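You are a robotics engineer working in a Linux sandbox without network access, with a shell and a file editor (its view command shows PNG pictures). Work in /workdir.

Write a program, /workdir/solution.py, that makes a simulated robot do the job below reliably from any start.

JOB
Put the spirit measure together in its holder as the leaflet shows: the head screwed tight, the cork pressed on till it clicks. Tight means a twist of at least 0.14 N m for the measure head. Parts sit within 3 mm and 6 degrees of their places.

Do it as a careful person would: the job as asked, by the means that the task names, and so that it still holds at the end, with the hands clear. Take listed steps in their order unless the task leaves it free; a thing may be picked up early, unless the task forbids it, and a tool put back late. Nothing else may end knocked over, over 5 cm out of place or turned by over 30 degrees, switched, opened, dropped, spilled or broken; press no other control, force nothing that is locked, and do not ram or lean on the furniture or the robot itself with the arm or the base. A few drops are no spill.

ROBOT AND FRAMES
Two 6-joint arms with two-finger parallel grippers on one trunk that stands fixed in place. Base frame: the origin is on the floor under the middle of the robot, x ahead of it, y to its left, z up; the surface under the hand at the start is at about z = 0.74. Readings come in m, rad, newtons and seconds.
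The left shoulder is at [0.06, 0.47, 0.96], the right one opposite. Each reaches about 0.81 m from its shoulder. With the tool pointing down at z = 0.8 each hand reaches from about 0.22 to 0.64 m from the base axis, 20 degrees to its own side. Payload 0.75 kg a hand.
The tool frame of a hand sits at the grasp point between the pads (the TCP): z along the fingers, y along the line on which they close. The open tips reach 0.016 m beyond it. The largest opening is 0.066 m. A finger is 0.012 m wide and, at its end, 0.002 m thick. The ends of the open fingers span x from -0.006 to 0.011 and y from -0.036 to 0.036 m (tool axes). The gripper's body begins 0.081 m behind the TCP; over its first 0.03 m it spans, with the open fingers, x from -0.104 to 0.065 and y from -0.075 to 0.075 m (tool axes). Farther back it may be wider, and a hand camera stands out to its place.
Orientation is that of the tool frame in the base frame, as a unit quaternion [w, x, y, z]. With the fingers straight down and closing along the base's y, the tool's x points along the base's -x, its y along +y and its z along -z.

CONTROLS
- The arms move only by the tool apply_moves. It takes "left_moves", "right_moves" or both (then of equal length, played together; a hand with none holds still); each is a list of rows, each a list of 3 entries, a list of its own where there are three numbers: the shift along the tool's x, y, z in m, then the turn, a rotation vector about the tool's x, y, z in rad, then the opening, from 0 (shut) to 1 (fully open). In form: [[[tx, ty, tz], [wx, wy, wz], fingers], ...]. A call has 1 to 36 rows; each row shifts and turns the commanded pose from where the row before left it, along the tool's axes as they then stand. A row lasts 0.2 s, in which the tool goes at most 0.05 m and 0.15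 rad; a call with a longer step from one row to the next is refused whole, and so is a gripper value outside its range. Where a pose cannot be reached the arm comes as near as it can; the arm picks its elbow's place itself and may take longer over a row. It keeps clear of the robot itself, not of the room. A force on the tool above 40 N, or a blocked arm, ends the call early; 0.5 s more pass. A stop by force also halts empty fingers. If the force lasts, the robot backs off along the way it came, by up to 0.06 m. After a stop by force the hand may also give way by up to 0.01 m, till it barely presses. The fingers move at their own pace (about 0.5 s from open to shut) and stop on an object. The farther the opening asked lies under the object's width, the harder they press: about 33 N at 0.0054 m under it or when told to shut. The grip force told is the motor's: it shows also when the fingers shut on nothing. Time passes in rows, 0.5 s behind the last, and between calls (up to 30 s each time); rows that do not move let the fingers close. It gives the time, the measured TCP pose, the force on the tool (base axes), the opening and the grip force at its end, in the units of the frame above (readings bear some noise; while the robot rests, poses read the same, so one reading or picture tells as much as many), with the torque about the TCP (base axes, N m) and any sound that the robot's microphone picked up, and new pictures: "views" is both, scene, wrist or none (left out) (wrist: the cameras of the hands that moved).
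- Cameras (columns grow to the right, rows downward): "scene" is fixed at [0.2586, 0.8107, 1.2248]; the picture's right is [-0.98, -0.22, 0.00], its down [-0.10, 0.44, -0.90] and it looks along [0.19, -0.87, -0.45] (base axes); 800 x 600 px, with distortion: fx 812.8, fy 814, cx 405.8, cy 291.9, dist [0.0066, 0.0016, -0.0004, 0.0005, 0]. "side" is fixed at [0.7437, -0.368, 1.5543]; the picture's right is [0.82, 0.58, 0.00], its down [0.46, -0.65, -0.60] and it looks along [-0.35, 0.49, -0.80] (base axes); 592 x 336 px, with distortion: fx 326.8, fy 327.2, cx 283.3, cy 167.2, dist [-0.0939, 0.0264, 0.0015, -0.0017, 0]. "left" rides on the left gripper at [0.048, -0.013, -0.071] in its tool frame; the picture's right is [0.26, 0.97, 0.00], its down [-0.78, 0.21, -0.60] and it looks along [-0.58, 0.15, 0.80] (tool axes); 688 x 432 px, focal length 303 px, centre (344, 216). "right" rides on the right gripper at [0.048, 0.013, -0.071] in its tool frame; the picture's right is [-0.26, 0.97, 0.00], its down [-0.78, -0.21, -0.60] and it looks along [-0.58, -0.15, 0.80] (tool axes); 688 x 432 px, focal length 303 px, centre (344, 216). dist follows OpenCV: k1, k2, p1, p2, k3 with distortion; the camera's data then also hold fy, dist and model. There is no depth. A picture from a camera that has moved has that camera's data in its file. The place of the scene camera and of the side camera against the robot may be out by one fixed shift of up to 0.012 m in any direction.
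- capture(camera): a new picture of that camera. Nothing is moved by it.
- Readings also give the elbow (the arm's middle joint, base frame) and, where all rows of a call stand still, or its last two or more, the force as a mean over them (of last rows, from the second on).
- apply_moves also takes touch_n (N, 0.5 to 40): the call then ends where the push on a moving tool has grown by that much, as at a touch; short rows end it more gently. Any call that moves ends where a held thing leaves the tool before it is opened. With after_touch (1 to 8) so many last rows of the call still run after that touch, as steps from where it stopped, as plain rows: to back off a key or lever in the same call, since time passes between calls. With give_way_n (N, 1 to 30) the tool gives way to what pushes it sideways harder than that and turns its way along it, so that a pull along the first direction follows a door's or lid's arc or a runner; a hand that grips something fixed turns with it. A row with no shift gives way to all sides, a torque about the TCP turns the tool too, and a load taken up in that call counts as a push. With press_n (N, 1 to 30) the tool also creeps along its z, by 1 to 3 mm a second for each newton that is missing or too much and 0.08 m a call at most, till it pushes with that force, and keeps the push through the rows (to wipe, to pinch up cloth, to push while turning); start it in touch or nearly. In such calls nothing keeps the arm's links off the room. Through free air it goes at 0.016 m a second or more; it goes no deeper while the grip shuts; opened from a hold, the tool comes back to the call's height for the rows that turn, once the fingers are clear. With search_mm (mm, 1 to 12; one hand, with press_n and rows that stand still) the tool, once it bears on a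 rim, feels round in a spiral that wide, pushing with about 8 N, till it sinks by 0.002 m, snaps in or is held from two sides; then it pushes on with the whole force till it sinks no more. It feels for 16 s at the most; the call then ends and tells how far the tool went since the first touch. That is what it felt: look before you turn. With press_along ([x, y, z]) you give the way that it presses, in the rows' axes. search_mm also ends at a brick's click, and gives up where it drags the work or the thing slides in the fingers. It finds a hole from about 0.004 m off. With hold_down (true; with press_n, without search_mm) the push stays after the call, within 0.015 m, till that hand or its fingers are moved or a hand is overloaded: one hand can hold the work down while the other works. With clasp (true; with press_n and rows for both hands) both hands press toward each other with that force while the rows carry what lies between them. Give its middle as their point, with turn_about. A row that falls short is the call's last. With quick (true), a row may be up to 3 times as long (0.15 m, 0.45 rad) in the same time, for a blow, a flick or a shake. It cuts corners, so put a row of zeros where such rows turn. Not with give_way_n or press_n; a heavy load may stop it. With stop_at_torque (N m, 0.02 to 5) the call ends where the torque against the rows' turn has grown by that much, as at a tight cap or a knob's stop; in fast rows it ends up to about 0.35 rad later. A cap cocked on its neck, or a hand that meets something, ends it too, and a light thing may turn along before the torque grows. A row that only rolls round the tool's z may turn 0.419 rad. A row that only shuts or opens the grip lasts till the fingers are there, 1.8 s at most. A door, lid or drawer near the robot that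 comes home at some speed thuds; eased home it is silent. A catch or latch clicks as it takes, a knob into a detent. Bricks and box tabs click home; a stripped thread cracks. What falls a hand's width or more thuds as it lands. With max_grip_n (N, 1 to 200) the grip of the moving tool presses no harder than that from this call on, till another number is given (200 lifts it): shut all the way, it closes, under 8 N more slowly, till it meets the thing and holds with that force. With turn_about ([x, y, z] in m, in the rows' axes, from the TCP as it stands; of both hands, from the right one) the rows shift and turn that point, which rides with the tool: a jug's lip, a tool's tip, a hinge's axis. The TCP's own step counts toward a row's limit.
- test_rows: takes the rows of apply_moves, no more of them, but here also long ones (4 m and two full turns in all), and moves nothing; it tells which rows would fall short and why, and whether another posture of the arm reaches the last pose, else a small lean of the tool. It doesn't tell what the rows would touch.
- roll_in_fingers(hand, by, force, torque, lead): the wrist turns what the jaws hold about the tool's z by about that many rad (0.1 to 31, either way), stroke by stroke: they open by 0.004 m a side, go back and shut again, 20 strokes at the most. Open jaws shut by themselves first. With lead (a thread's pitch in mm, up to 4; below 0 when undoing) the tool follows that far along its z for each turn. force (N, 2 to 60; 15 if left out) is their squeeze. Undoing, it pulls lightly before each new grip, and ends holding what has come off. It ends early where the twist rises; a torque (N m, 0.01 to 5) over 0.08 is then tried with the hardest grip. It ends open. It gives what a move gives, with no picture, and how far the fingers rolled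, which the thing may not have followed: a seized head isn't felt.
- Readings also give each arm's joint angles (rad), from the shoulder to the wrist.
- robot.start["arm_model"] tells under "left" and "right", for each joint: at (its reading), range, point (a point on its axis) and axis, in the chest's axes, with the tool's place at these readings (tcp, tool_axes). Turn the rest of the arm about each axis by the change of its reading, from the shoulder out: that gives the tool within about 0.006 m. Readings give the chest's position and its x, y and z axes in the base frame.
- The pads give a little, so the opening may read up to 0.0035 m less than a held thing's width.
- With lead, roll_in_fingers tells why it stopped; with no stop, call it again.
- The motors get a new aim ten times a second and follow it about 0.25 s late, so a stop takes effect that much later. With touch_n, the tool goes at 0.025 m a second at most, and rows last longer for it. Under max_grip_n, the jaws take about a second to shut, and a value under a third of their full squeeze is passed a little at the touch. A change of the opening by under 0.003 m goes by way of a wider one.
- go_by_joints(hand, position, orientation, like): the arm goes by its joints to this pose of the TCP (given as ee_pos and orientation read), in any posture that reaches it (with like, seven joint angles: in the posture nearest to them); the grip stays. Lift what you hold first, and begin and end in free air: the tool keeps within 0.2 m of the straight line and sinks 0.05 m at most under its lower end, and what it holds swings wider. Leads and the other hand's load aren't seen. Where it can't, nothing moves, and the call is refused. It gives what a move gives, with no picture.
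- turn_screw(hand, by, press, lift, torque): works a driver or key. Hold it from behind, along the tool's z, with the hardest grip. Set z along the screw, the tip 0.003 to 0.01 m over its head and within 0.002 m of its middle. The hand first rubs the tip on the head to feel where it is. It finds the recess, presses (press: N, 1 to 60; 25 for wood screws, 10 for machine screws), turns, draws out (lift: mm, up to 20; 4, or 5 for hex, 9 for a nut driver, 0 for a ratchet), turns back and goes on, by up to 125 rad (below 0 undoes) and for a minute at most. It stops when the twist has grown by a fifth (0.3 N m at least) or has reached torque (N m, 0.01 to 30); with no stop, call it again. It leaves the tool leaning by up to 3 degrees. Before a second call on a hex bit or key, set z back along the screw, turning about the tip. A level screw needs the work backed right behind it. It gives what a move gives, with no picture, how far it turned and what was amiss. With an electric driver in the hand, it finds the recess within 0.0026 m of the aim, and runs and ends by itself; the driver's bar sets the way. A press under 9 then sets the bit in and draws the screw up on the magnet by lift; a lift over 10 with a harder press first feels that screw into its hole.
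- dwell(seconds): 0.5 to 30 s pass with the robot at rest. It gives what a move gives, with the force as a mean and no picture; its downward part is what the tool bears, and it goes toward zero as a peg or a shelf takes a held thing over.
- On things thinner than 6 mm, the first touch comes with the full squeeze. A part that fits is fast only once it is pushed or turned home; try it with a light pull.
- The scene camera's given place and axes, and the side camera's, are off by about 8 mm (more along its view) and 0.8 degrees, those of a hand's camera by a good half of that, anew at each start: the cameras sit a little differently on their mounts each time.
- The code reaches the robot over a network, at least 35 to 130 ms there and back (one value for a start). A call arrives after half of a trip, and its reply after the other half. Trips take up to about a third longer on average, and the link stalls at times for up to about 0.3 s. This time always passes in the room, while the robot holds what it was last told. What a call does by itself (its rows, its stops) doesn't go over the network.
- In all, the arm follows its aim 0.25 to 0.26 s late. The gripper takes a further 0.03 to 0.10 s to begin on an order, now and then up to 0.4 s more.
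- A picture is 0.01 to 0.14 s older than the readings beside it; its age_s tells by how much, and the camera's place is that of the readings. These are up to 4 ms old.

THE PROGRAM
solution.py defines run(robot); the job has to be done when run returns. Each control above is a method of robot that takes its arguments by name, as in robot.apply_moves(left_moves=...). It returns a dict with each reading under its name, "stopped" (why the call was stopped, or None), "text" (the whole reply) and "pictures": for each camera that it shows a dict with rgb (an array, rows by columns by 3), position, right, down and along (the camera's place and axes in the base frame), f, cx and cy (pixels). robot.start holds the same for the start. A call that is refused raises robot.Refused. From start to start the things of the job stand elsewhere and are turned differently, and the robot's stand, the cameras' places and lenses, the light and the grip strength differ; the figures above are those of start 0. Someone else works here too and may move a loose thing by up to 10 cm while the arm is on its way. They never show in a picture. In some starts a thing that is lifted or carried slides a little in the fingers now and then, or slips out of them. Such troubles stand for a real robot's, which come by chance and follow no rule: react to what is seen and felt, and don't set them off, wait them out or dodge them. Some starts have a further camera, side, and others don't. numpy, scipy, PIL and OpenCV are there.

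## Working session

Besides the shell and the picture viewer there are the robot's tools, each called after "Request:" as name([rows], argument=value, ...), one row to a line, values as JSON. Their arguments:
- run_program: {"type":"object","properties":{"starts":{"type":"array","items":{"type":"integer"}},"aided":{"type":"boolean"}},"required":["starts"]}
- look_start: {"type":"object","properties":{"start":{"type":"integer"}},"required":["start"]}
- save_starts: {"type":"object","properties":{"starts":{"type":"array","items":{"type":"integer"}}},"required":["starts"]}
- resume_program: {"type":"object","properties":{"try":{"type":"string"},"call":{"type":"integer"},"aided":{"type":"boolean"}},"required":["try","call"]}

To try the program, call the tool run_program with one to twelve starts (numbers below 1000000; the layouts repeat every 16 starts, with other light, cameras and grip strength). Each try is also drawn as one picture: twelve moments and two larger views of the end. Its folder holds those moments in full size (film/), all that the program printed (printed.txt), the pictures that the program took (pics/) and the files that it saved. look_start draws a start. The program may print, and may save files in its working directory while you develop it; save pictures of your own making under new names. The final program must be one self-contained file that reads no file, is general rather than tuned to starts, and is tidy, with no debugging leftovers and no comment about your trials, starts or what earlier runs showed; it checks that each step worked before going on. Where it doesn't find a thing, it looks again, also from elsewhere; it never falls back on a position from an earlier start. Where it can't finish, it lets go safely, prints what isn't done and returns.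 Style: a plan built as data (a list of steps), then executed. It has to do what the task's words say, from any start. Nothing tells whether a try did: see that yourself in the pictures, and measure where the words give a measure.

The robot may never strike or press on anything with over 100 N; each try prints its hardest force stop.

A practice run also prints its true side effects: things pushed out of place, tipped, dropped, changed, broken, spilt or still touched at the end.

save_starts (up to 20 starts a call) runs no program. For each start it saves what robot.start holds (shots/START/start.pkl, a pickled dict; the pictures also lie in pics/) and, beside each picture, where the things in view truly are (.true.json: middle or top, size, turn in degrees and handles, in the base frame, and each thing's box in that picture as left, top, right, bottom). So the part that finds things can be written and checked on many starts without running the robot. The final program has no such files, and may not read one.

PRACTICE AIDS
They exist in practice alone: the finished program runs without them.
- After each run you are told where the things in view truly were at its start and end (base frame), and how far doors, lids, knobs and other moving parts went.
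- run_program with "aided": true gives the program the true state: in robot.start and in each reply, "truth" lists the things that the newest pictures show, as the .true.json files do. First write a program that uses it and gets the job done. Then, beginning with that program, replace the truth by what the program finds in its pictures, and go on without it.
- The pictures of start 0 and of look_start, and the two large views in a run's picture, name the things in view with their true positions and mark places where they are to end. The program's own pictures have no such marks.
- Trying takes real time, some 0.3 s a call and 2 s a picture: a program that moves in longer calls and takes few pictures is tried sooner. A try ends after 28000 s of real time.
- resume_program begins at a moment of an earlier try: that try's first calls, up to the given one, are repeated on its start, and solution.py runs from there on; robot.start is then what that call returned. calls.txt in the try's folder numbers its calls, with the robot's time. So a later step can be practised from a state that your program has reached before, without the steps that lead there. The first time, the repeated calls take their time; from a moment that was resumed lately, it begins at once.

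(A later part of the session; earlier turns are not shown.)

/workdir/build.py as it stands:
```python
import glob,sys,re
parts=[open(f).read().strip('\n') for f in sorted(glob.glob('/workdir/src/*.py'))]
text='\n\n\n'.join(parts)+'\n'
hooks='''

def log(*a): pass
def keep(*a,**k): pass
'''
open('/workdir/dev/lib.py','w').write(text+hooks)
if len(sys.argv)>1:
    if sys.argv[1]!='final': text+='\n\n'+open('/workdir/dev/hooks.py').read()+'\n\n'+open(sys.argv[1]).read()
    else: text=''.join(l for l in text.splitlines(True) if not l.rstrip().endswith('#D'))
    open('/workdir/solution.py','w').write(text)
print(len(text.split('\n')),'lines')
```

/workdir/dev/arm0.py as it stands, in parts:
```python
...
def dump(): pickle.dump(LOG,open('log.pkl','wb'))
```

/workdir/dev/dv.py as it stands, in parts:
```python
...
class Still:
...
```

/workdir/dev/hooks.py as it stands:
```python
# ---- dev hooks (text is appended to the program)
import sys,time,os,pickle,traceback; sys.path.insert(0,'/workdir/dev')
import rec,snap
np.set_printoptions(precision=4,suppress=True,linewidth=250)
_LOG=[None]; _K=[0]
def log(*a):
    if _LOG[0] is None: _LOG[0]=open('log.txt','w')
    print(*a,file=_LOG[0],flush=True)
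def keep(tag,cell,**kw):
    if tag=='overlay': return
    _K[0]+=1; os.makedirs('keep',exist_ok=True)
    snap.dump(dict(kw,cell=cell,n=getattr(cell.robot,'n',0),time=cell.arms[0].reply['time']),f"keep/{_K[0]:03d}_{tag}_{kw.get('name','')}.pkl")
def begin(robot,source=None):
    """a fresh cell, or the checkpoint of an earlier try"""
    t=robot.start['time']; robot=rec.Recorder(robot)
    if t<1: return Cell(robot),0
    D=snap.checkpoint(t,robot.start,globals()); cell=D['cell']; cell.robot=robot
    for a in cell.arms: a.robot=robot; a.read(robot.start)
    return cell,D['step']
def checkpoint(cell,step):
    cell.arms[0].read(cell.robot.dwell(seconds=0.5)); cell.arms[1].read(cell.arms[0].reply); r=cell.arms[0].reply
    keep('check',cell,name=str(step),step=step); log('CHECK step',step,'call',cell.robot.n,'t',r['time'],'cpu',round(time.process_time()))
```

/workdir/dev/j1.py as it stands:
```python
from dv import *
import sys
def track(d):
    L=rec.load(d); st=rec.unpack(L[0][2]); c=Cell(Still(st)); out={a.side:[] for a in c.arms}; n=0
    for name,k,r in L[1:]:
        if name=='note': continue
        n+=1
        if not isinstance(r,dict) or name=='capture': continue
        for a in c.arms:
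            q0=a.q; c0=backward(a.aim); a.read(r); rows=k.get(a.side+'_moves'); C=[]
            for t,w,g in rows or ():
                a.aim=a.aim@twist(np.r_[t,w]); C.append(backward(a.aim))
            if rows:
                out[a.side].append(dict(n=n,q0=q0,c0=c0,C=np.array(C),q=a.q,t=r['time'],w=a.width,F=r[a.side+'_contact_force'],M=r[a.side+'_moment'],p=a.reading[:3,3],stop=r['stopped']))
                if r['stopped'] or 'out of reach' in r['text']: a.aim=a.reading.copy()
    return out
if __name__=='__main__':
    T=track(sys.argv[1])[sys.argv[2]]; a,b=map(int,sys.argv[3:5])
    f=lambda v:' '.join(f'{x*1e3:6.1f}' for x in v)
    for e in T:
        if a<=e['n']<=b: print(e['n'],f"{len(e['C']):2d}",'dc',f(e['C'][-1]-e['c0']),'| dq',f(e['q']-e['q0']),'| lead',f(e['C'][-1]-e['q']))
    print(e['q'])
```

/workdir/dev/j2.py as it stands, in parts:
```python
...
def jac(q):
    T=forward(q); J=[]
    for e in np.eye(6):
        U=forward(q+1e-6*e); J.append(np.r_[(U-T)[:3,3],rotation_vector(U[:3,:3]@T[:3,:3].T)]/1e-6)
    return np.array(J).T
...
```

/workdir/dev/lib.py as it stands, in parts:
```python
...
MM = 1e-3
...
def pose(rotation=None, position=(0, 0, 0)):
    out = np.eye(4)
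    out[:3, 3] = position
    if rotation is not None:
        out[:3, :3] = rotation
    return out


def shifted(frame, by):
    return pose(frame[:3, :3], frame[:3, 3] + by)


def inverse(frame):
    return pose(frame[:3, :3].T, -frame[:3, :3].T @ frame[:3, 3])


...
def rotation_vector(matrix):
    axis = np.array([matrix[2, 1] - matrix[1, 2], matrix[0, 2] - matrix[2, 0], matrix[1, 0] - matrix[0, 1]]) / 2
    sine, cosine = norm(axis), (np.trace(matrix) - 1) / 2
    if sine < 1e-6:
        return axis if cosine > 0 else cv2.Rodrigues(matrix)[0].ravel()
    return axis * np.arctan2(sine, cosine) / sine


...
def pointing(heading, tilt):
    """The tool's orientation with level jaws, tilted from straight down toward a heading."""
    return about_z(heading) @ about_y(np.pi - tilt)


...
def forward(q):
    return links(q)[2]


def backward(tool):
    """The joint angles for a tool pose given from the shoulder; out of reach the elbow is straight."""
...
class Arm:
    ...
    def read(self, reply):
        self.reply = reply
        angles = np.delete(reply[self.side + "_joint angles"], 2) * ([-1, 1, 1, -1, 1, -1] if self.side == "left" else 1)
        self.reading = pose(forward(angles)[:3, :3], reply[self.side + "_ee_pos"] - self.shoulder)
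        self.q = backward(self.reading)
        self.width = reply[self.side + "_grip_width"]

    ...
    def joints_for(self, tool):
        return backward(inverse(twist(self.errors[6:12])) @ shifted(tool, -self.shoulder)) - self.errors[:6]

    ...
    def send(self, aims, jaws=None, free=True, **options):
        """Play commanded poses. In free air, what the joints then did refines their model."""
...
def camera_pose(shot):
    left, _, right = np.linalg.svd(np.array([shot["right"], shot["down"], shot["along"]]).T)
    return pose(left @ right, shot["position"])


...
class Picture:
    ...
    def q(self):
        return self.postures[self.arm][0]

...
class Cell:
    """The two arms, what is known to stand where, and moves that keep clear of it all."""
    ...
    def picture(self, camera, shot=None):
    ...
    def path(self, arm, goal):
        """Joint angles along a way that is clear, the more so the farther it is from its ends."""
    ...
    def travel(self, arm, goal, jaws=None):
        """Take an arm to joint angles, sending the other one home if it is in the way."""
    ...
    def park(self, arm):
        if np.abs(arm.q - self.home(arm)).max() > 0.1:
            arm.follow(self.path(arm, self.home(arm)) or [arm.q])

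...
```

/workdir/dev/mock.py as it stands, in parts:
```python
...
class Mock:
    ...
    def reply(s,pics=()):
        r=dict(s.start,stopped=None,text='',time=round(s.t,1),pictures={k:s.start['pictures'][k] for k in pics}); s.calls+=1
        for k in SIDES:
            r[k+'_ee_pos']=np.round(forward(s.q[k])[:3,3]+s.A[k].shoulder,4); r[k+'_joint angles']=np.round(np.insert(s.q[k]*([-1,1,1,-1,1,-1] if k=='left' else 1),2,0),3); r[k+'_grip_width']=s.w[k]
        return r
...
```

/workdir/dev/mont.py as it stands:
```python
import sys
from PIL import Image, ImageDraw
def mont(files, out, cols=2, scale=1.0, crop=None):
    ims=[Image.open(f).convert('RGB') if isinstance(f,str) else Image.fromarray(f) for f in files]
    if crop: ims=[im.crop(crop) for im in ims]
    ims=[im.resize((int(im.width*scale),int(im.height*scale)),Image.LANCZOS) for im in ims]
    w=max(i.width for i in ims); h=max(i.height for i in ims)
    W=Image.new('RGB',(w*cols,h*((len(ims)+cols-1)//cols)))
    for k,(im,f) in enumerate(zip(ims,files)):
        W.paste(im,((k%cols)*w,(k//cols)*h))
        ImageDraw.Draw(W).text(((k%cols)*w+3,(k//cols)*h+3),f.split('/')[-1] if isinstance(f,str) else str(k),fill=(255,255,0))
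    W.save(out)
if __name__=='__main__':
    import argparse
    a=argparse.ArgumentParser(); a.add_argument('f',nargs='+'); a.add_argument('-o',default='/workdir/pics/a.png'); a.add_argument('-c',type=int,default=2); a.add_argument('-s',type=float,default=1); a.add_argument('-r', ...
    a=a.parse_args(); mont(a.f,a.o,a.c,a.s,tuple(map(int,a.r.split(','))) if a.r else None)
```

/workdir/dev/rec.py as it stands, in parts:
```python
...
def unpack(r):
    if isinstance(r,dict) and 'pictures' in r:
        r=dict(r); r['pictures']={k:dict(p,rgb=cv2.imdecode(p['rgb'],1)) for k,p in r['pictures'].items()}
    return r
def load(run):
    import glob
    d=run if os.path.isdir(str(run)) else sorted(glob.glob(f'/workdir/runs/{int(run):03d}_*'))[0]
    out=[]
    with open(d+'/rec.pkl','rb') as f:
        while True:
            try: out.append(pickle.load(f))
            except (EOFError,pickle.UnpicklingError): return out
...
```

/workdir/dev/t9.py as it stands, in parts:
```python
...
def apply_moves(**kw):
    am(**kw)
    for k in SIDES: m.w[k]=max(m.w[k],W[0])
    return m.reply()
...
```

```bash
cd /workdir/dev; cat > j3.py <<'EOF'
from j2 import *
d='../runs/013_start7'; L=[e for e in rec.load(d) if e[0]!='note']; T=track(d)['left']
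f=lambda v:' '.join(f'{x*1e3:6.1f}' for x in v)
for e in T:
    if 160<=e['n']<=178:
        r=L[e['n']][2]; ang=np.delete(r['left_joint angles'],2)*[-1,1,1,-1,1,-1]
        A,B=forward(e['C'][-1]),forward(e['q']); J=jac(e['q'])
        print(e['n'],'q-ang',f(e['q']-ang),'| lead',f(e['C'][-1]-e['q']),'| cart',f((A-B)[:3,3]),f(rotation_vector(A[:3,:3]@B[:3,:3].T)),'| tau',np.round(J.T@np.r_[e['F'],e['M']],2))
        if e['n']==170: print(e['q'],r['text'])
EOF
python j3.py
```

```text
160 q-ang    0.5    1.0   -1.8   -0.8    0.8    1.2 | lead   -8.5   -5.6    5.4  -12.7  -11.0   -6.2 | cart   -3.1   -6.0    2.6  -19.0   -0.5    1.6 | tau [-0.02 -1.14 -0.79 -0.04 -0.13 -0.04]
162 q-ang    0.2   -0.5    0.6   -0.2   -0.1    0.4 | lead   -1.1   -6.7   -2.1  -22.8  -13.6   10.8 | cart    1.4   -4.9    6.4  -24.9   -9.0   -1.0 | tau [-0.52  0.5   2.19 -0.08  1.25  0.03]
164 q-ang   -0.2   -1.2   -0.6   -0.2    1.8    0.1 | lead   -0.4  -12.3    5.9  -23.0  -16.3   11.1 | cart    0.9   -4.2    7.4  -25.2   -9.2   -1.0 | tau [-0.26  0.49  2.17 -0.08  1.32  0.  ]
165 q-ang   -0.5   -0.0   -0.3    0.4    0.4   -0.7 | lead   -2.0  -13.7    7.4  -20.7  -15.6    8.3 | cart    0.2   -4.8    7.8  -24.5   -9.0   -1.6 | tau [-0.35  0.91  2.31 -0.1   1.35 -0.  ]
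166 q-ang    1.1   -1.1    5.5   -0.3   -4.5    0.9 | lead   -7.1  -10.9    0.2  -17.5   -8.6    3.7 | cart   -1.1   -7.5    8.0  -22.7   -7.4   -3.6 | tau [ 0.71  0.14  1.97  0.07  1.35 -0.  ]
167 q-ang    1.2   -1.8    3.6   -0.8   -1.9    1.6 | lead   -5.1  -51.0    5.1  -18.3   -5.3    6.0 | cart    3.7   -9.3   32.1  -40.6  -33.4   -3.0 | tau [-0.25  0.85 -1.73 -0.05 -1.59 -0.03]
168 q-ang   -1.1   -0.9    3.9    1.6   -2.9   -2.5 | lead   -3.3   -8.8   -4.1  -22.0  -14.2    8.6 | cart    1.5   -6.9    8.7  -28.2  -12.8   -2.4 | tau [ 0.08 -0.02  1.82  0.01  1.39  0.02]
169 q-ang   -1.9   -0.2    4.2    2.6   -3.8   -4.0 | lead   -8.8  -12.2    0.3  -19.2   -7.8    5.2 | cart   -1.7   -8.6    8.7  -23.4   -7.3   -5.8 | tau [ 0.39  0.52  1.93 -0.    1.29 -0.01]
170 q-ang   -0.1    0.5   -0.0    0.1   -0.4   -0.2 | lead   -7.5  -51.5    5.5  -17.5   -4.2    4.9 | cart    2.7  -10.4   32.2  -39.9  -32.7   -4.7 | tau [-0.2   0.85 -1.66 -0.01 -1.48  0.01]
[-0.6161  1.0075  1.018   0.1131  0.5846 -0.2152] time: 280.2
left_ee_pos: [0.6031, 0.1007, 0.7666]
left_orientation: [0.258, 0.229, 0.936, -0.067]
left_contact_force: [8.8, -6.3, -4.6]
left_moment: [-0.07, -0.05, -0.03]
left_grip_width: 0.0325
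left_grip_force: 0.1
left_joint angles: [0.616, 1.007, 0.0, 1.018, -0.113, 0.585, 0.215]
left_elbow: [0.2931, 0.305, 1.07]
right_ee_pos: [0.361, -0.4482, 1.025]
right_orientation: [0.175, -0.116, 0.976, 0.057]
right_contact_force: [2.5, 0.3, -0.2]
right_moment: [-0.04, -0.07, -0.06]
right_grip_width: 0.0659
right_grip_force: 0.0
right_joint angles: [-0.035, -0.396, 0.0, 2.129, 0.185, 1.082, -0.333]
right_elbow: [-0.0008, -0.4679, 1.2599]
left joints allow a turn about the tool's z of: [3.142, -2.793]
chest position: [0.0001, -0.0001, 0.96]
chest axes: [[1.0, 0.0, 0.0], [0.0, 1.0, 0.0], [0.0, 0.0, 1.0]]
171 q-ang    1.1    1.0   -2.1   -1.2    1.0    2.0 | lead   -2.6  -11.6    1.2  -19.9  -13.2    5.7 | cart    0.9   -5.6    8.5  -26.0  -10.2   -0.1 | tau [-0.19  0.19  1.89 -0.05  1.32  0.01]
172 q-ang    1.3    0.6    0.0   -1.1   -0.7    2.0 | lead  -10.2   -8.2   -6.0  -15.7   -8.9   -1.5 | cart   -1.0   -9.8    8.5  -25.9   -9.9   -3.0 | tau [ 0.62  0.41  2.04  0.03  1.45 -0.03]
173 q-ang    0.8    1.8   -3.4   -1.0    1.6    1.6 | lead  -10.3  -56.9   12.5  -15.9  -13.6    1.5 | cart    2.0  -12.3   34.2  -45.2  -38.7   -6.4 | tau [ 0.19 -0.02 -2.26  0.11 -1.58  0.01]
174 q-ang    0.5   -0.5    0.9   -0.4   -0.4    0.8 | lead   -3.0  -12.6  -12.4  -21.6  -10.5    9.9 | cart    3.6   -8.1   14.0  -32.3  -19.9   -3.4 | tau [-0.21  0.8   1.99 -0.03  1.36  0.06]
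175 q-ang   -0.9   -0.7    3.0    1.2   -2.2   -1.9 | lead   -1.6   -6.3  -13.4  -24.5   -5.1   11.3 | cart    2.6   -6.5    9.7  -27.4  -10.2   -1.5 | tau [-0.15 -0.04  1.19 -0.03  1.    0.  ]
176 q-ang   -0.6   -0.5    3.0    1.0   -2.4   -1.6 | lead   -1.8   -6.5  -13.4  -24.3   -3.9   10.9 | cart    2.4   -6.5    9.7  -26.8   -9.4   -1.4 | tau [-0.01  0.08  1.3  -0.    1.06  0.02]
177 q-ang    0.2   -1.9    2.5   -0.1   -0.6    0.2 | lead   -4.2  -45.8    3.6  -22.2   -8.2    7.9 | cart    1.6   -7.7   28.1  -42.6  -30.5   -2.5 | tau [ 0.19  0.3  -1.9   0.08 -1.35  0.  ]
178 q-ang   -0.3   -0.2   -0.8   -1.1    1.0    1.0 | lead   -6.3  -45.6    9.8  -26.9  -14.7   12.5 | cart   -4.0   -5.2   20.8  -47.0  -15.3   -7.6 | tau [-0.2   0.23 -1.79  0.06 -0.77 -0.06]
```

```bash
cd /workdir/dev; cat > j4.py <<'EOF'
from j2 import *
d='../runs/013_start7'; L=[e for e in rec.load(d) if e[0]!='note']; c=Cell(Still(rec.unpack(L[0][2]))); a=c.arms[0]
f=lambda v:' '.join(f'{x*1e3:6.1f}' for x in v)
from scipy.spatial.transform import Rotation as Ro
for n,(name,k,r) in enumerate(L):
    if 150<=n<=185 or n==0:
        if 'left_ee_pos' in r:
            ang=np.delete(r['left_joint angles'],2)*[-1,1,1,-1,1,-1]; F=shifted(forward(ang),a.shoulder); p=np.array(r['left_ee_pos']); R=Ro.from_quat(np.roll(r['left_orientation'],-1)).as_matrix()
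            s=f"{n} {name[:7]:7s} {'L' if 'left_moves' in k else ' '} t{r['time']} ee-fk {f(p-F[:3,3])} rot {f(rotation_vector(R@F[:3,:3].T))}"
        else: s=f'{n} {name[:7]}'
        if 'left' in r.get('pictures',{}):
            T=camera_pose(r['pictures']['left'])@inverse(a.mount); s+=f"  cam-fk {f((T-F)[:3,3])} rot {f(rotation_vector(T[:3,:3]@F[:3,:3].T))}"
        print(s)
print({k:v for k,v in L[161][2]['pictures']['left'].items() if k!='rgb'})
EOF
python j4.py
```

```text
0 start     t0.0 ee-fk   -0.3    0.3    0.0 rot    0.2    0.1    2.0  cam-fk   -0.3    0.3    0.0 rot   -0.0    0.0   -0.0
150 apply_m L t252.7 ee-fk   -0.4    0.0   -0.8 rot   -0.9    1.0    1.3
151 apply_m L t254.5 ee-fk   -0.8    0.0   -0.2 rot   -0.5    1.7   -0.6
152 capture  cam-fk   -0.1    1.3   -0.6 rot    0.6   -0.6   -1.0
153 capture
154 apply_m L t256.5 ee-fk   -0.4   -0.0   -0.2 rot   -0.4    1.3   -0.9
155 apply_m L t258.6 ee-fk    0.5    0.5   -0.3 rot    0.3    1.0    0.5
156 capture  cam-fk    0.4    1.8   -0.6 rot   -0.4   -1.9    0.5
157 capture
158 dwell     t260.2 ee-fk   -0.3   -0.1   -0.3 rot    0.3    1.0   -1.5
159 apply_m   t265.8 ee-fk   -0.0    0.2    0.2 rot   -0.3    0.5    0.3
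160 apply_m L t269.6 ee-fk    0.4    0.1   -0.0 rot    0.5   -1.0    1.6
161 capture  cam-fk   -0.1    0.4   -0.6 rot    0.2   -1.2   -0.7
162 apply_m L t271.3 ee-fk    0.0    0.2    0.1 rot   -0.9   -2.6   -0.1
163 capture  cam-fk   -0.1    0.6   -0.6 rot    0.6   -1.6   -0.8
164 apply_m L t273.1 ee-fk    0.0   -0.1    0.8 rot   -2.6   -0.4   -0.8
165 apply_m L t274.2 ee-fk   -0.1   -0.2    0.1 rot   -1.9   -0.2   -1.3
166 apply_m L t275.2 ee-fk   -0.2    0.9   -0.9 rot    0.8    1.8    1.3
167 apply_m L t276.5 ee-fk    0.0    0.8    0.0 rot   -0.2   -0.5    0.6
168 apply_m L t277.7 ee-fk   -0.8   -0.2   -0.6 rot   -1.0    1.4    0.8
169 apply_m L t279.0 ee-fk   -1.0   -0.6   -1.0 rot   -0.4    0.0   -0.7
170 apply_m L t280.2 ee-fk   -0.0   -0.0   -0.3 rot   -0.1   -2.1   -1.4
171 apply_m L t281.5 ee-fk    0.5    0.3    0.0 rot   -1.6   -1.9    0.7
172 apply_m L t282.5 ee-fk    0.4    0.6   -0.3 rot   -0.1    0.6    2.3
173 apply_m L t283.7 ee-fk    0.6    0.1   -0.1 rot   -0.6   -2.7   -0.2
174 apply_m L t284.8 ee-fk    0.1    0.3    0.1 rot    0.4   -0.0    1.2
175 apply_m L t286.0 ee-fk   -0.6   -0.2   -0.4 rot   -2.4    0.5   -0.4
176 apply_m L t287.3 ee-fk   -0.5   -0.1   -0.5 rot   -1.8    1.3   -0.3
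177 apply_m L t289.3 ee-fk   -0.3    0.3    0.3 rot   -0.9   -0.5    1.5
178 apply_m L t291.5 ee-fk   -0.0   -0.2    0.3 rot   -0.3   -1.2    0.4
179 capture  cam-fk   -0.4    0.3   -0.5 rot    0.7   -1.7   -2.1
180 apply_m L t294.6 ee-fk    0.1    0.1   -0.2 rot   -1.3    0.4    2.7
181 capture  cam-fk   -0.2    0.3   -0.4 rot   -0.7   -0.0    0.5
182 apply_m L t296.9 ee-fk    0.2    0.1   -0.0 rot   -1.3   -1.7    2.7
183 capture  cam-fk   -0.2    0.5   -0.2 rot   -1.0   -1.4   -0.2
184 apply_m L t300.2 ee-fk   -0.2    0.1    0.3 rot   -0.3   -2.2    1.7
185 apply_m   t305.1 ee-fk    0.2   -0.3   -0.3 rot   -1.9   -1.9   -0.5
{'position': array([0.5012, 0.1449, 0.8561]), 'right': array([ 0.269 ,  0.9516, -0.1482]), 'down': array([0.3875, 0.034 , 0.9212]), 'along': array([ 0.8817, -0.3053, -0.3597]), 'f': 303.2, 'cx': 344.0, 'cy': 216.0, 'age_s': 0.033}
```

```bash
cd /workdir/dev; cat > j5.py <<'EOF'
from j2 import *
d='../runs/013_start7'; L=[e for e in rec.load(d) if e[0]!='note']
for n,(name,k,r) in enumerate(L):
    if 112<=n<=158:
        if 'right_ee_pos' in r: print(n,name[:5],'R' if 'right_moves' in k else ' ',r['right_ee_pos'],r['right_orientation'],r['right_joint angles'],r['right_elbow']) if n%2==0 else 0
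        if 'right' in r.get('pictures',{}): p=r['pictures']['right']; print('   cam',p['position'],p['along'],p['right'])
print(L[152][2].keys(), L[152][2]['text'])
EOF
python j5.py
```

```text
112 apply   [0.354, 0.0324, 0.8577] [0.474, -0.095, 0.872, 0.078] [1.29, 0.703, 0.0, 1.532, -1.361, 0.822, 2.04] [0.1259, -0.2401, 1.1501]
114 apply   [0.3541, 0.0325, 0.8575] [0.474, -0.095, 0.872, 0.078] [1.29, 0.703, 0.0, 1.531, -1.363, 0.822, 2.04] [0.1259, -0.2401, 1.1501]
116 apply   [0.3541, 0.0323, 0.8571] [0.474, -0.095, 0.872, 0.077] [1.29, 0.705, 0.0, 1.531, -1.363, 0.822, 2.04] [0.1269, -0.2402, 1.1499]
118 apply   [0.3541, 0.0323, 0.857] [0.474, -0.095, 0.872, 0.077] [1.29, 0.705, 0.0, 1.531, -1.363, 0.822, 2.042] [0.1269, -0.2402, 1.1499]
120 apply   [0.3543, 0.0322, 0.8565] [0.474, -0.096, 0.872, 0.078] [1.29, 0.705, 0.0, 1.531, -1.363, 0.822, 2.042] [0.1269, -0.2402, 1.1499]
122 apply   [0.3544, 0.0322, 0.8563] [0.474, -0.096, 0.872, 0.078] [1.29, 0.707, 0.0, 1.531, -1.363, 0.822, 2.042] [0.1269, -0.2388, 1.1499]
124 apply   [0.3544, 0.0322, 0.8561] [0.473, -0.095, 0.872, 0.077] [1.29, 0.707, 0.0, 1.531, -1.363, 0.822, 2.042] [0.1269, -0.2388, 1.1489]
126 apply   [0.3541, 0.0322, 0.8563] [0.473, -0.095, 0.872, 0.077] [1.29, 0.707, 0.0, 1.531, -1.363, 0.822, 2.042] [0.1269, -0.2388, 1.1489]
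   cam [0.2694 0.0232 0.8533] [0.9952 0.087  0.0463] [-0.096   0.9615  0.2578]
130 apply   [0.3541, 0.0322, 0.8561] [0.473, -0.096, 0.872, 0.078] [1.29, 0.707, 0.0, 1.531, -1.363, 0.82, 2.042] [0.1269, -0.2388, 1.1489]
132 apply   [0.3541, 0.0321, 0.8558] [0.473, -0.096, 0.872, 0.077] [1.29, 0.709, 0.0, 1.531, -1.363, 0.82, 2.042] [0.1269, -0.2388, 1.1489]
134 apply   [0.3542, 0.0323, 0.8554] [0.473, -0.096, 0.872, 0.077] [1.29, 0.709, 0.0, 1.531, -1.363, 0.82, 2.042] [0.1269, -0.2388, 1.1489]
136 apply   [0.3542, 0.0323, 0.8552] [0.473, -0.096, 0.872, 0.077] [1.29, 0.709, 0.0, 1.531, -1.363, 0.82, 2.042] [0.1269, -0.2388, 1.1489]
138 apply   [0.3542, 0.0323, 0.8551] [0.473, -0.096, 0.872, 0.077] [1.29, 0.709, 0.0, 1.531, -1.363, 0.82, 2.042] [0.1269, -0.2388, 1.1489]
   cam [0.2696 0.023  0.8525] [0.9952 0.0868 0.0458] [-0.0957  0.9618  0.2565]
142 apply   [0.3542, 0.0322, 0.8549] [0.473, -0.096, 0.872, 0.076] [1.29, 0.709, 0.0, 1.531, -1.363, 0.82, 2.042] [0.1269, -0.2388, 1.1489]
144 apply   [0.3542, 0.0322, 0.8548] [0.473, -0.096, 0.872, 0.076] [1.29, 0.71, 0.0, 1.531, -1.363, 0.82, 2.042] [0.1269, -0.2388, 1.1489]
146 apply   [0.3542, 0.0322, 0.8547] [0.473, -0.096, 0.872, 0.076] [1.29, 0.71, 0.0, 1.531, -1.363, 0.82, 2.042] [0.1269, -0.2388, 1.1489]
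148 apply   [0.3542, 0.0322, 0.8546] [0.473, -0.096, 0.872, 0.076] [1.288, 0.71, 0.0, 1.531, -1.363, 0.82, 2.042] [0.1269, -0.2388, 1.1489]
150 apply   [0.3542, 0.0321, 0.8544] [0.473, -0.097, 0.872, 0.077] [1.288, 0.71, 0.0, 1.531, -1.363, 0.82, 2.042] [0.1269, -0.2388, 1.1489]
   cam [0.2694 0.0229 0.8516] [0.9952 0.087  0.0452] [-0.0957  0.9622  0.2551]
154 apply   [0.3543, 0.0321, 0.8542] [0.473, -0.096, 0.872, 0.076] [1.288, 0.71, 0.0, 1.531, -1.363, 0.82, 2.042] [0.1269, -0.2388, 1.1489]
   cam [0.2694 0.0228 0.8514] [0.9952 0.087  0.0451] [-0.0957  0.9623  0.2549]
158 dwell   [0.3543, 0.0321, 0.8541] [0.473, -0.096, 0.872, 0.076] [1.288, 0.71, 0.0, 1.531, -1.363, 0.82, 2.042] [0.1271, -0.239, 1.148]
dict_keys(['stopped', 'text', 'taken', 'pictures']) taken
```

```bash
cd /workdir; cat > dev/tail3.py <<'EOF'
def run(robot):
    cell,_=begin(robot); arm=cell.arms[0]; cell.park(arm.partner); R=[]
    q0=arm.joints_for(pose(pointing(-.7,.5),(.47,.12,.92))); cell.travel(arm,q0)
    W=np.array([5,24,12,3.5,6.5,5.5])*1e-3*[1,1,-1,1,1,1]
    def go(tag,C,cam=True):
        arm.send([forward(c) for c in C],free=False); q=arm.q
        qc=cell.picture('left').q if cam else q
        R.append((tag,C[-1].copy(),q.copy(),qc.copy(),arm.reply['time'],arm.reply['left_contact_force'],arm.reply['left_moment']))
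    c=backward(arm.aim); go('s',[c]*3)
    for s,n in ((1,10),(-1,18),(1,16)):
        for k in range(n):
            c=c+s*W*.25; go('loop',[c])
    V=np.array([4,8,12,4,6,6])*1e-3*[1,1,-1,1,1,1]
    for v,n in ((.25,8),(.5,6),(1,4),(2,3),(4,2),(1,1),(1,1),(.5,1),(.5,1),(.25,1),(.25,1),(.12,1),(.12,1),(.12,1)):
        C=[c+V*v*(k+1) for k in range(n)]; c=C[-1]; go(f'r{v}x{n}',C)
    for v,n in ((-2,6),(-.25,8),(-.5,6),(-1,4),(-2,3),(-1,1),(-1,1),(-.5,1),(-.5,1),(-.25,1),(-.25,1),(-.12,1),(-.12,1),(-.12,1)):
        C=[c+V*v*(k+1) for k in range(n)]; c=C[-1]; go(f'r{v}x{n}',C)
    for k in range(3): go('hold',[c]*10)
    pickle.dump(R,open('R.pkl','wb'))
EOF
python build.py dev/tail3.py; cd /tmp/m && python - <<'EOF'
import sys; sys.path[:0]=['/workdir/dev','/workdir']
import mock, solution as S
m=mock.Mock(7); S.run(m); print(m.calls)
EOF
```

```text
1565 lines
154
```

Request:
run_program(starts=[7,0])

```text
start 7: the program ran to its end; ended at 102 s after 155 calls; force stops 0; side effects: none; picture: runs/014_start7/film.png
truly, at the start (base frame, m): measure body middle [0.588, 0.241, 0.787], turned -169.0 degrees; measure spring middle [0.615, 0.086, 0.751], turned -48.0 degrees; brass plunger middle [0.502, -0.272, 0.763], turned 57.0 degrees; red seal middle [0.451, -0.167, 0.76], turned -99.0 degrees; clear chamber middle [0.362, 0.137, 0.758], turned -48.0 degrees; measure head middle [0.664, 0.353, 0.765], turned -145.0 degrees; tapered cork middle [0.576, -0.177, 0.752], turned -10.0 degrees; draining board middle [0.461, -0.106, 0.751], turned -99.0 degrees
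truly, at the end (base frame, m): measure body middle [0.588, 0.241, 0.787], turned -169.0 degrees; measure spring middle [0.615, 0.086, 0.751], turned -48.0 degrees; brass plunger middle [0.502, -0.272, 0.763], turned 57.0 degrees; red seal middle [0.451, -0.167, 0.76], turned -99.0 degrees; clear chamber middle [0.362, 0.137, 0.758], turned -48.0 degrees; measure head middle [0.664, 0.353, 0.765], turned -145.0 degrees; tapered cork middle [0.576, -0.177, 0.752], turned -10.0 degrees; draining board middle [0.461, -0.106, 0.751], turned -99.0 degrees; leaflet middle [0.761, -0.006, 0.873], turned -97.0 degrees

start 0: the program ran to its end; ended at 97 s after 154 calls; force stops 0; side effects: none; picture: runs/014_start0/film.png
truly, at the start (base frame, m): measure body middle [0.409, 0.341, 0.787], turned -67.0 degrees; measure spring middle [0.558, 0.085, 0.751], turned 25.0 degrees; brass plunger middle [0.582, -0.217, 0.763], turned -53.0 degrees; red seal middle [0.395, -0.237, 0.76], turned -103.0 degrees; clear chamber middle [0.614, 0.22, 0.758], turned -66.0 degrees; measure head middle [0.389, 0.236, 0.765], turned 154.0 degrees; tapered cork middle [0.536, -0.01, 0.752], turned 179.0 degrees; draining board middle [0.409, -0.177, 0.751], turned -103.0 degrees
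truly, at the end (base frame, m): measure body middle [0.409, 0.341, 0.787], turned -67.0 degrees; measure spring middle [0.558, 0.085, 0.751], turned 25.0 degrees; brass plunger middle [0.582, -0.217, 0.763], turned -53.0 degrees; red seal middle [0.395, -0.237, 0.76], turned -103.0 degrees; clear chamber middle [0.614, 0.22, 0.758], turned -66.0 degrees; measure head middle [0.389, 0.236, 0.765], turned 154.0 degrees; tapered cork middle [0.536, -0.01, 0.752], turned 179.0 degrees; leaflet middle [0.78, 0.072, 0.873], turned -92.0 degrees; draining board middle [0.409, -0.177, 0.751], turned -103.0 degrees
```

```bash
cd /workdir/dev; cat plot.py | head -20; python -c "import matplotlib" ; cat > j6.py <<'EOF'
from dv import *
from PIL import Image,ImageDraw
im=Image.new('RGB',(1500,900),'white'); d=ImageDraw.Draw(im)
for c,s in enumerate((7,0)):
    R=pickle.load(open(f'../runs/014_start{s}/R.pkl','rb')); C=np.array([r[1] for r in R]); Q=np.array([r[2] for r in R]); QC=np.array([r[3] for r in R])
    for j in range(6):
        x0,y0=c*750+30,j*150+75; lead=(C-QC)[:,j]*1e3; m=(lead.max()+lead.min())/2; sc=130/(np.ptp(lead)+2)
        for v in range(int(lead.min())//2*2,int(lead.max())+2,5 if np.ptp(lead)>20 else 2): d.line([x0,y0-(v-m)*sc,x0+700,y0-(v-m)*sc],fill=(225,225,225)); d.text((x0-22,y0-(v-m)*sc-5),str(v),fill='black')
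        for A,col in (((C-Q)[:,j]*1e3,(255,170,170)),(lead,'blue')):
            P=[(x0+9*k,y0-(v-m)*sc) for k,v in enumerate(A)]; d.line(P,fill=col)
        for p in P: d.ellipse([p[0]-2,p[1]-2,p[0]+2,p[1]+2],fill='blue')
        for k in (10,28,44,49,58,63,72): d.line([x0+9*k+4,y0-70,x0+9*k+4,y0+70],fill=(0,180,0))
    print([r[0] for r in R[45:]])
im.save('../pics/a.png')
EOF
python j6.py
```

```text
import numpy as np, cv2
def plot(series,title='',size=(520,330)):
    im=np.full((size[1],size[0],3),255,np.uint8); A=np.vstack([np.c_[x,y] for x,y in series]); lo,hi=A.min(0),A.max(0)+1e-9
    f=lambda x,y:(int(45+(x-lo[0])/(hi[0]-lo[0])*(size[0]-55)),int(size[1]-20-(y-lo[1])/(hi[1]-lo[1])*(size[1]-40)))
    for t in np.linspace(0,1,5):
        v=lo+t*(hi-lo); cv2.putText(im,'%.3g'%v[0],(f(*v)[0]-15,size[1]-4),0,.35,(0,0,0)); cv2.putText(im,'%.3g'%v[1],(0,f(*v)[1]+4),0,.35,(0,0,0))
        cv2.line(im,f(v[0],lo[1]),f(v[0],hi[1]),(225,)*3); cv2.line(im,f(lo[0],v[1]),f(hi[0],v[1]),(225,)*3)
    for k,(x,y) in enumerate(series):
        c=[(200,0,0),(0,150,0),(0,0,220),(200,120,0),(150,0,150),(0,150,150),(0,0,0)][k%7]; P=[f(a,b) for a,b in zip(x,y)]
        for a,b in zip(P,P[1:]): cv2.line(im,a,b,c,1,cv2.LINE_AA)
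        for a in P: cv2.circle(im,a,1,c,-1)
    cv2.putText(im,title,(60,12),0,.45,(0,0,0)); return im
['r0.25x8', 'r0.5x6', 'r1x4', 'r2x3', 'r4x2', 'r1x1', 'r1x1', 'r0.5x1', 'r0.5x1', 'r0.25x1', 'r0.25x1', 'r0.12x1', 'r0.12x1', 'r0.12x1', 'r-2x6', 'r-0.25x8', 'r-0.5x6', 'r-1x4', 'r-2x3', 'r-1x1', 'r-1x1', 'r-0.5x1', 'r-0.5x1', 'r-0.25x1', 'r-0.25x1', 'r-0.12x1', 'r-0.12x1', 'r-0.12x1', 'hold', 'hold', 'hold']
['r0.25x8', 'r0.5x6', 'r1x4', 'r2x3', 'r4x2', 'r1x1', 'r1x1', 'r0.5x1', 'r0.5x1', 'r0.25x1', 'r0.25x1', 'r0.12x1', 'r0.12x1', 'r0.12x1', 'r-2x6', 'r-0.25x8', 'r-0.5x6', 'r-1x4', 'r-2x3', 'r-1x1', 'r-1x1', 'r-0.5x1', 'r-0.5x1', 'r-0.25x1', 'r-0.25x1', 'r-0.12x1', 'r-0.12x1', 'r-0.12x1', 'hold', 'hold', 'hold']Traceback (most recent call last):
  File "<string>", line 1, in <module>
    import matplotlib
ModuleNotFoundError: No module named 'matplotlib'
```

View /workdir/pics/a.png

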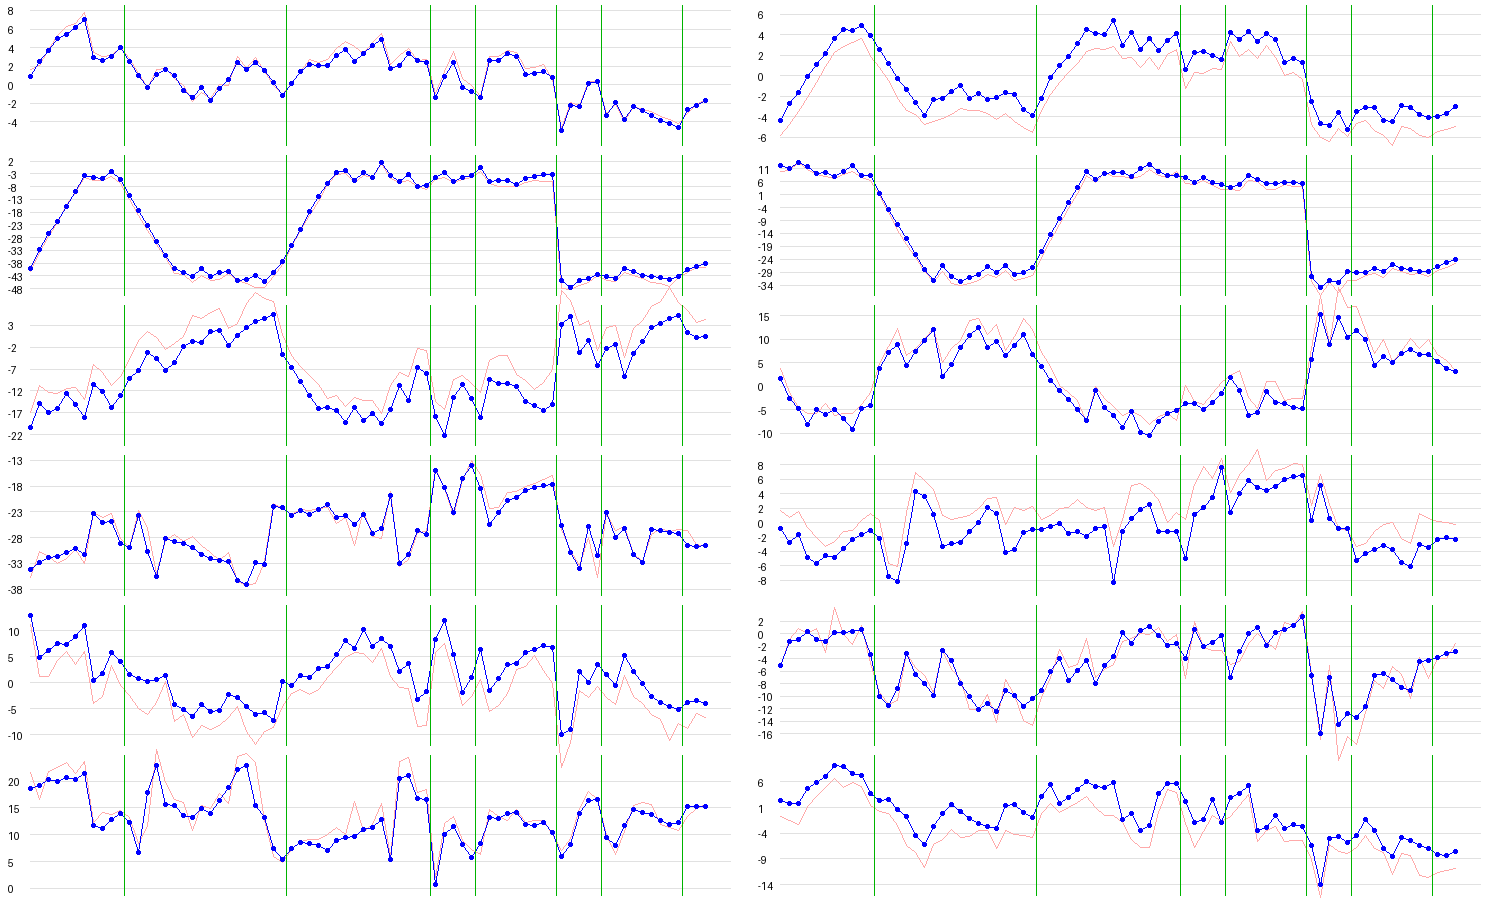

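```bash
cd /workdir/dev; cat > j7.py <<'EOF'
from dv import *
from PIL import Image,ImageDraw
im=Image.new('RGB',(1500,900),'white'); d=ImageDraw.Draw(im)
for c,s in enumerate((7,0)):
    R=pickle.load(open(f'../runs/014_start{s}/R.pkl','rb'))
    def cart(k):
        return np.array([np.r_[(forward(r[1])-forward(r[k]))[:3,3],rotation_vector(forward(r[1])[:3,:3]@forward(r[k])[:3,:3].T)] for r in R])*1e3
    X,XC=cart(2),cart(3)
    for j in range(6):
        x0,y0=c*750+30,j*150+75; lead=XC[:,j]; m=(lead.max()+lead.min())/2; sc=130/(np.ptp(lead)+2)
        for v in range(int(lead.min())//2*2,int(lead.max())+2,5 if np.ptp(lead)>20 else 2): d.line([x0,y0-(v-m)*sc,x0+700,y0-(v-m)*sc],fill=(225,225,225)); d.text((x0-22,y0-(v-m)*sc-5),str(v),fill='black')
        for A,col in ((X[:,j],(255,170,170)),(lead,'blue')):
            P=[(x0+9*k,y0-(v-m)*sc) for k,v in enumerate(A)]; d.line(P,fill=col)
        for p in P: d.ellipse([p[0]-2,p[1]-2,p[0]+2,p[1]+2],fill='blue')
        for k in (10,28,44,49,58,63,72): d.line([x0+9*k+4,y0-70,x0+9*k+4,y0+70],fill=(0,180,0))
    if s==7:
        for k in range(0,30): print(k,R[k][4],np.round((forward(R[k][1])-forward(R[0][1]))[:3,3]*1e3,1),np.round((forward(R[k][2])-forward(R[0][2]))[:3,3]*1e3,1),np.round((R[k][3]-R[0][3])*1e3,1),R[k][5])
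im.save('../pics/a.png')
EOF
python j7.py | sed -E 's/ +/ /g'
```

```text
0 10.1 [0. 0. 0.] [0. 0. 0.] [0. 0. 0. 0. 0. 0.] [0.7, -0.6, -3.3]
1 11.1 [ 0.9 0.3 -2.3] [ 0.5 -0.5 3.1] [-0.4 -1.5 -8.5 -0.5 9.8 1. ] [-1.9, 1.0, -3.8]
2 12.2 [ 1.7 0.6 -4.6] [ 0.6 -0.6 3.6] [-0.3 -1.7 -9.5 -0.7 10.1 1.2] [-1.2, 0.2, -1.5]
3 13.2 [ 2.6 0.9 -6.9] [ 1.5 -1.2 4.6] [ -0.3 -0.6 -13.4 0. 10.3 2.8] [-3.5, 2.1, -2.1]
4 14.2 [ 3.4 1.2 -9.2] [ 2.5 -1.9 6.6] [ 0.4 -0.4 -19.8 0.2 12.2 3.5] [-4.7, 3.7, -1.6]
5 15.2 [ 4.2 1.5 -11.5] [ 2.9 -1.7 6.8] [ 1. -0.4 -20.3 0.2 12.2 5.2] [-1.6, 1.3, 1.4]
6 16.3 [ 5.1 1.9 -13.8] [ 3.4 -1.5 6.9] [ 1.3 -0.4 -20.2 2.4 11.8 5.5] [-1.9, 2.7, 0.0]
7 17.3 [ 5.9 2.2 -16.1] [ 5.3 -0.6 5.9] [ 6.6 6.2 -30.9 -4.7 23.9 16.6] [-5.6, 4.5, -2.1]
8 18.4 [ 6.7 2.6 -18.4] [6.1 0.2 3.1] [ 8.3 12.8 -32.3 -2.2 24.3 18.5] [-3.9, 3.1, -0.2]
9 19.5 [ 7.5 2.9 -20.7] [7. 0.3 1.1] [ 9. 15.9 -31.6 -1.5 21.8 18.2] [-3.4, 2.5, 1.5]
10 20.5 [ 8.3 3.3 -23. ] [ 7.7 0.9 -2.2] [ 9.4 24.9 -37.2 3.7 25.2 18.5] [-5.6, 3.7, -0.2]
11 21.5 [ 7.5 2.9 -20.7] [ 7.9 0.9 -2.2] [ 9.6 25.3 -38.3 3.6 26. 18.7] [-3.4, 3.1, 0.3]
12 22.5 [ 6.7 2.6 -18.4] [ 7.5 0.1 -2. ] [ 9.8 25.2 -37.1 -3.6 25.2 23. ] [-0.9, -0.2, 0.8]
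13 23.8 [ 5.9 2.2 -16.1] [ 7.7 0.6 -2.1] [ 9.9 25.2 -38.2 2.5 24.2 10.5] [2.9, -2.9, 0.6]
14 24.8 [ 5.1 1.9 -13.8] [ 6.8 0.4 -3.1] [ 7.3 25.4 -33.9 6.5 22.2 4. ] [2.5, -2.0, -1.2]
15 25.9 [ 4.2 1.5 -11.5] [ 5.2 -0.5 -4.1] [ 5.5 25. -28.1 -1.6 19.7 9.9] [5.1, -4.5, -0.2]
16 27.2 [ 3.4 1.2 -9.2] [ 3.8 0.3 -5.4] [ 4.9 24. -26.8 -2. 23.7 8.8] [3.5, -1.6, -2.9]
17 28.2 [ 2.6 0.9 -6.9] [ 3.9 -0.1 -2.7] [ 5.2 19.3 -27.5 -2.4 23.1 9.2] [3.6, -2.7, -2.3]
18 29.2 [ 1.7 0.6 -4.6] [ 4.1 -0.2 -0.7] [ 4.7 15.1 -25.8 -2.6 22.8 8.3] [5.3, -3.8, -1.1]
19 30.2 [ 0.9 0.3 -2.3] [ 3.3 -1. 3.1] [ 2.4 6.1 -22.4 -2.1 18.9 5.1] [6.8, -5.2, -0.1]
20 31.3 [0. 0. 0.] [ 3. -1.1 4.6] [ 2.6 3.3 -22. -2.1 18.6 4.7] [3.8, -2.5, -1.8]
21 32.3 [-0.9 -0.3 2.3] [ 2.1 -2.2 7.7] [ -0. -4.3 -19.2 -2.7 16.8 0.8] [5.7, -3.7, -1.3]
22 33.3 [-1.7 -0.6 4.6] [ 0.5 -2. 9.7] [ -2.2 -11. -12.7 -3.4 12.1 -2.9] [5.3, -4.0, -0.5]
23 34.4 [-2.6 -0.8 6.8] [-0.5 -3.5 11.1] [ -5.3 -13.3 -12. -0.6 10.9 -7.7] [5.1, -4.6, -2.1]
24 35.4 [-3.5 -1.1 9.1] [-0.5 -3.5 13.9] [ -5.8 -19.9 -10.8 -0.6 11.1 -9.8] [4.2, -3.8, -1.5]
25 36.4 [-4.4 -1.3 11.3] [-1.6 -4.5 16. ] [ -7.7 -27.3 -9.3 -5.8 11. -3.7] [4.3, -3.1, -0.9]
26 37.5 [-5.3 -1.6 13.6] [-2.2 -4.6 18.1] [ -8.1 -30.9 -6.9 -6.3 9. -2.8] [5.0, -3.7, -1.9]
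27 38.5 [-6.3 -1.8 15.8] [-3.4 -5.4 22.5] [ -8.2 -40.4 -4.9 -18.4 9. 1.7] [5.6, -5.4, -0.4]
28 39.5 [-7.2 -2. 18.1] [-4.8 -4.3 24.9] [ -8. -50.7 7.3 -19.1 -0.1 2.2] [6.1, -6.1, -0.4]
29 40.5 [-6.3 -1.8 15.8] [-4.9 -3.9 24.8] [ -8. -51.1 7.3 -16.6 2.2 1.7] [2.0, 0.0, -2.3]
```

View /workdir/pics/a.png

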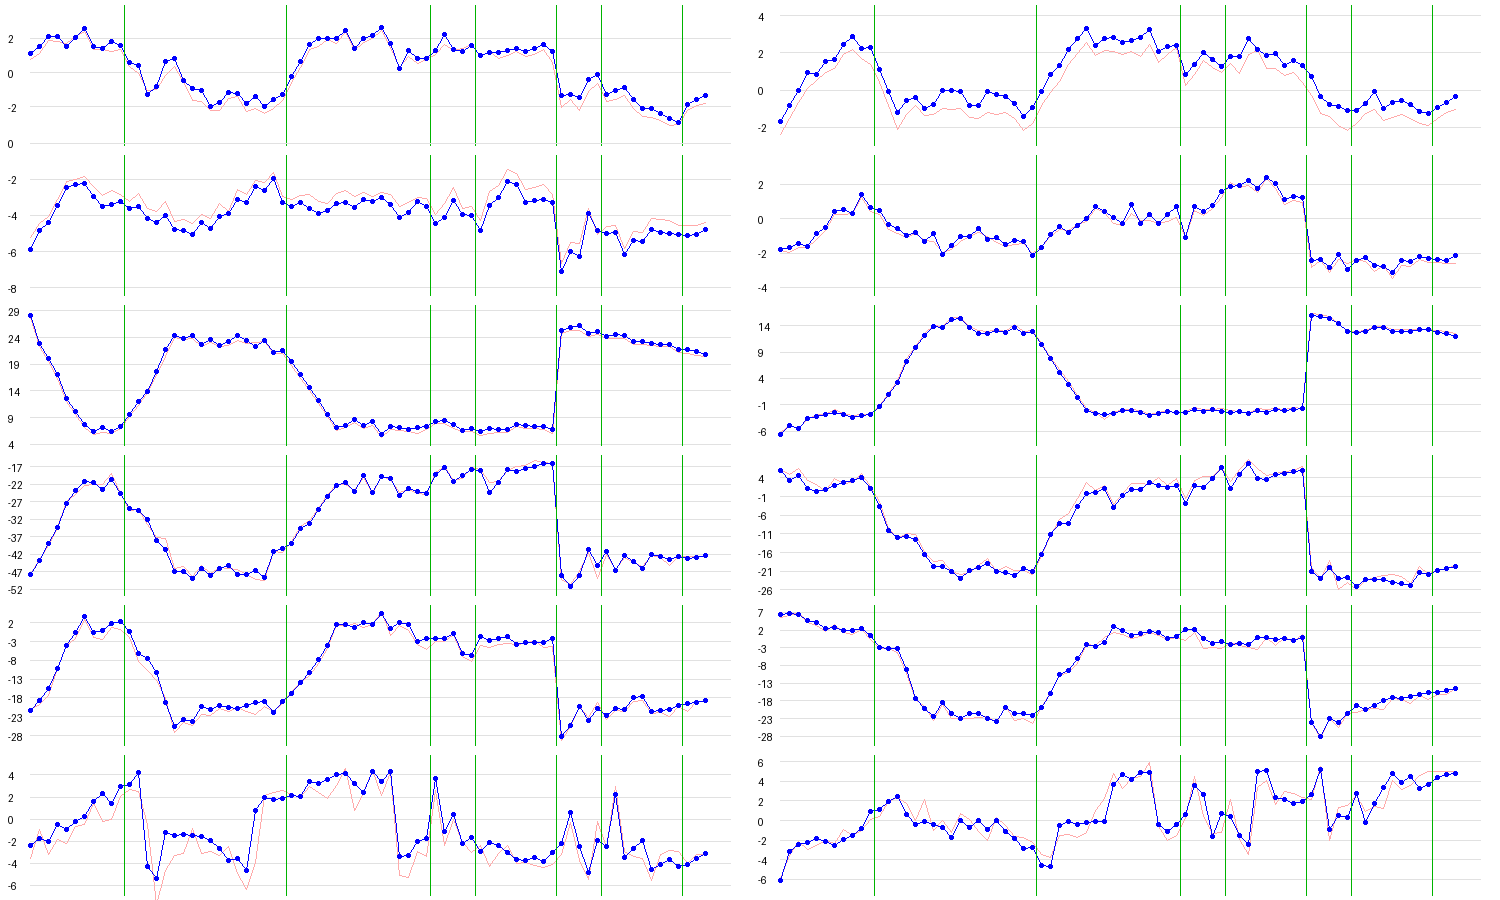

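```bash
cd /workdir; cat > dev/tail3.py <<'EOF'
def run(robot):
    cell,_=begin(robot); arm=cell.arms[0]; cell.park(arm.partner); robot=cell.robot
    q0=arm.joints_for(pose(pointing(-.7,.5),(.47,.12,.92))); cell.travel(arm,q0); A=arm.aim.copy()
    def go(P,**k):
        arm.send([shifted(A,np.array(p)*MM) for p in P],free=False,**k); return np.round((arm.reading-A)[:3,3]*1e3,1)
    def ramp(a,b,n): return [np.add(a,np.subtract(b,a)*(k+1)/n) for k in range(n)]
    top=(0,0,35); z=(0,0,0)
    for n,extra in ((4,0),(12,0),(12,4),(30,0)):
        log('repeat',n,extra,[go(ramp(z,top,3)+[top]+ramp(top,z,n)+[z]*extra).tolist() for _ in range(6)])
    log('touch',[(go(ramp(z,top,3)),go(ramp(top,z,12),touch_n=20).tolist())[1] for _ in range(5)])
    for step,n in ((.5,16),(1.5,14)):
        go(ramp(z,top,3)+[top]+ramp(top,z,12))
        log('down',step,[(go([(0,0,-step*k)])+[0,0,step*k]).round(1).tolist() for k in range(1,n)])
    go(ramp(z,top,3)+[top]+ramp(top,z,12))
    log('side',[(go([(.3*k,.3*k,0)])-[.3*k,.3*k,0]).round(1).tolist() for k in range(1,26)])
    go(ramp(z,top,3)+[top]+ramp(top,z,12))
    log('still',[go([(0,0,1e-3*k)]).tolist() for k in range(1,8)])
    from scipy.spatial.transform import Rotation as Ro
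    for k in range(4):
        go([top]) if k==0 else robot.apply_moves(left_moves=[[[0,0,-.035],[0,0,0],1]])
        r=robot.go_by_joints(hand='left',position=(A[:3,3]+arm.shoulder).tolist(),orientation=np.roll(Ro.from_matrix(A[:3,:3]).as_quat(),1).tolist()); arm.read(r)
        log('gbj',r['time'],np.round((arm.reading-A)[:3,3]*1e3,1),np.round((backward(A)-arm.q)*1e3,1))
    log(r['text'][:300])
EOF
python build.py dev/tail3.py
```

```text
1569 lines
```

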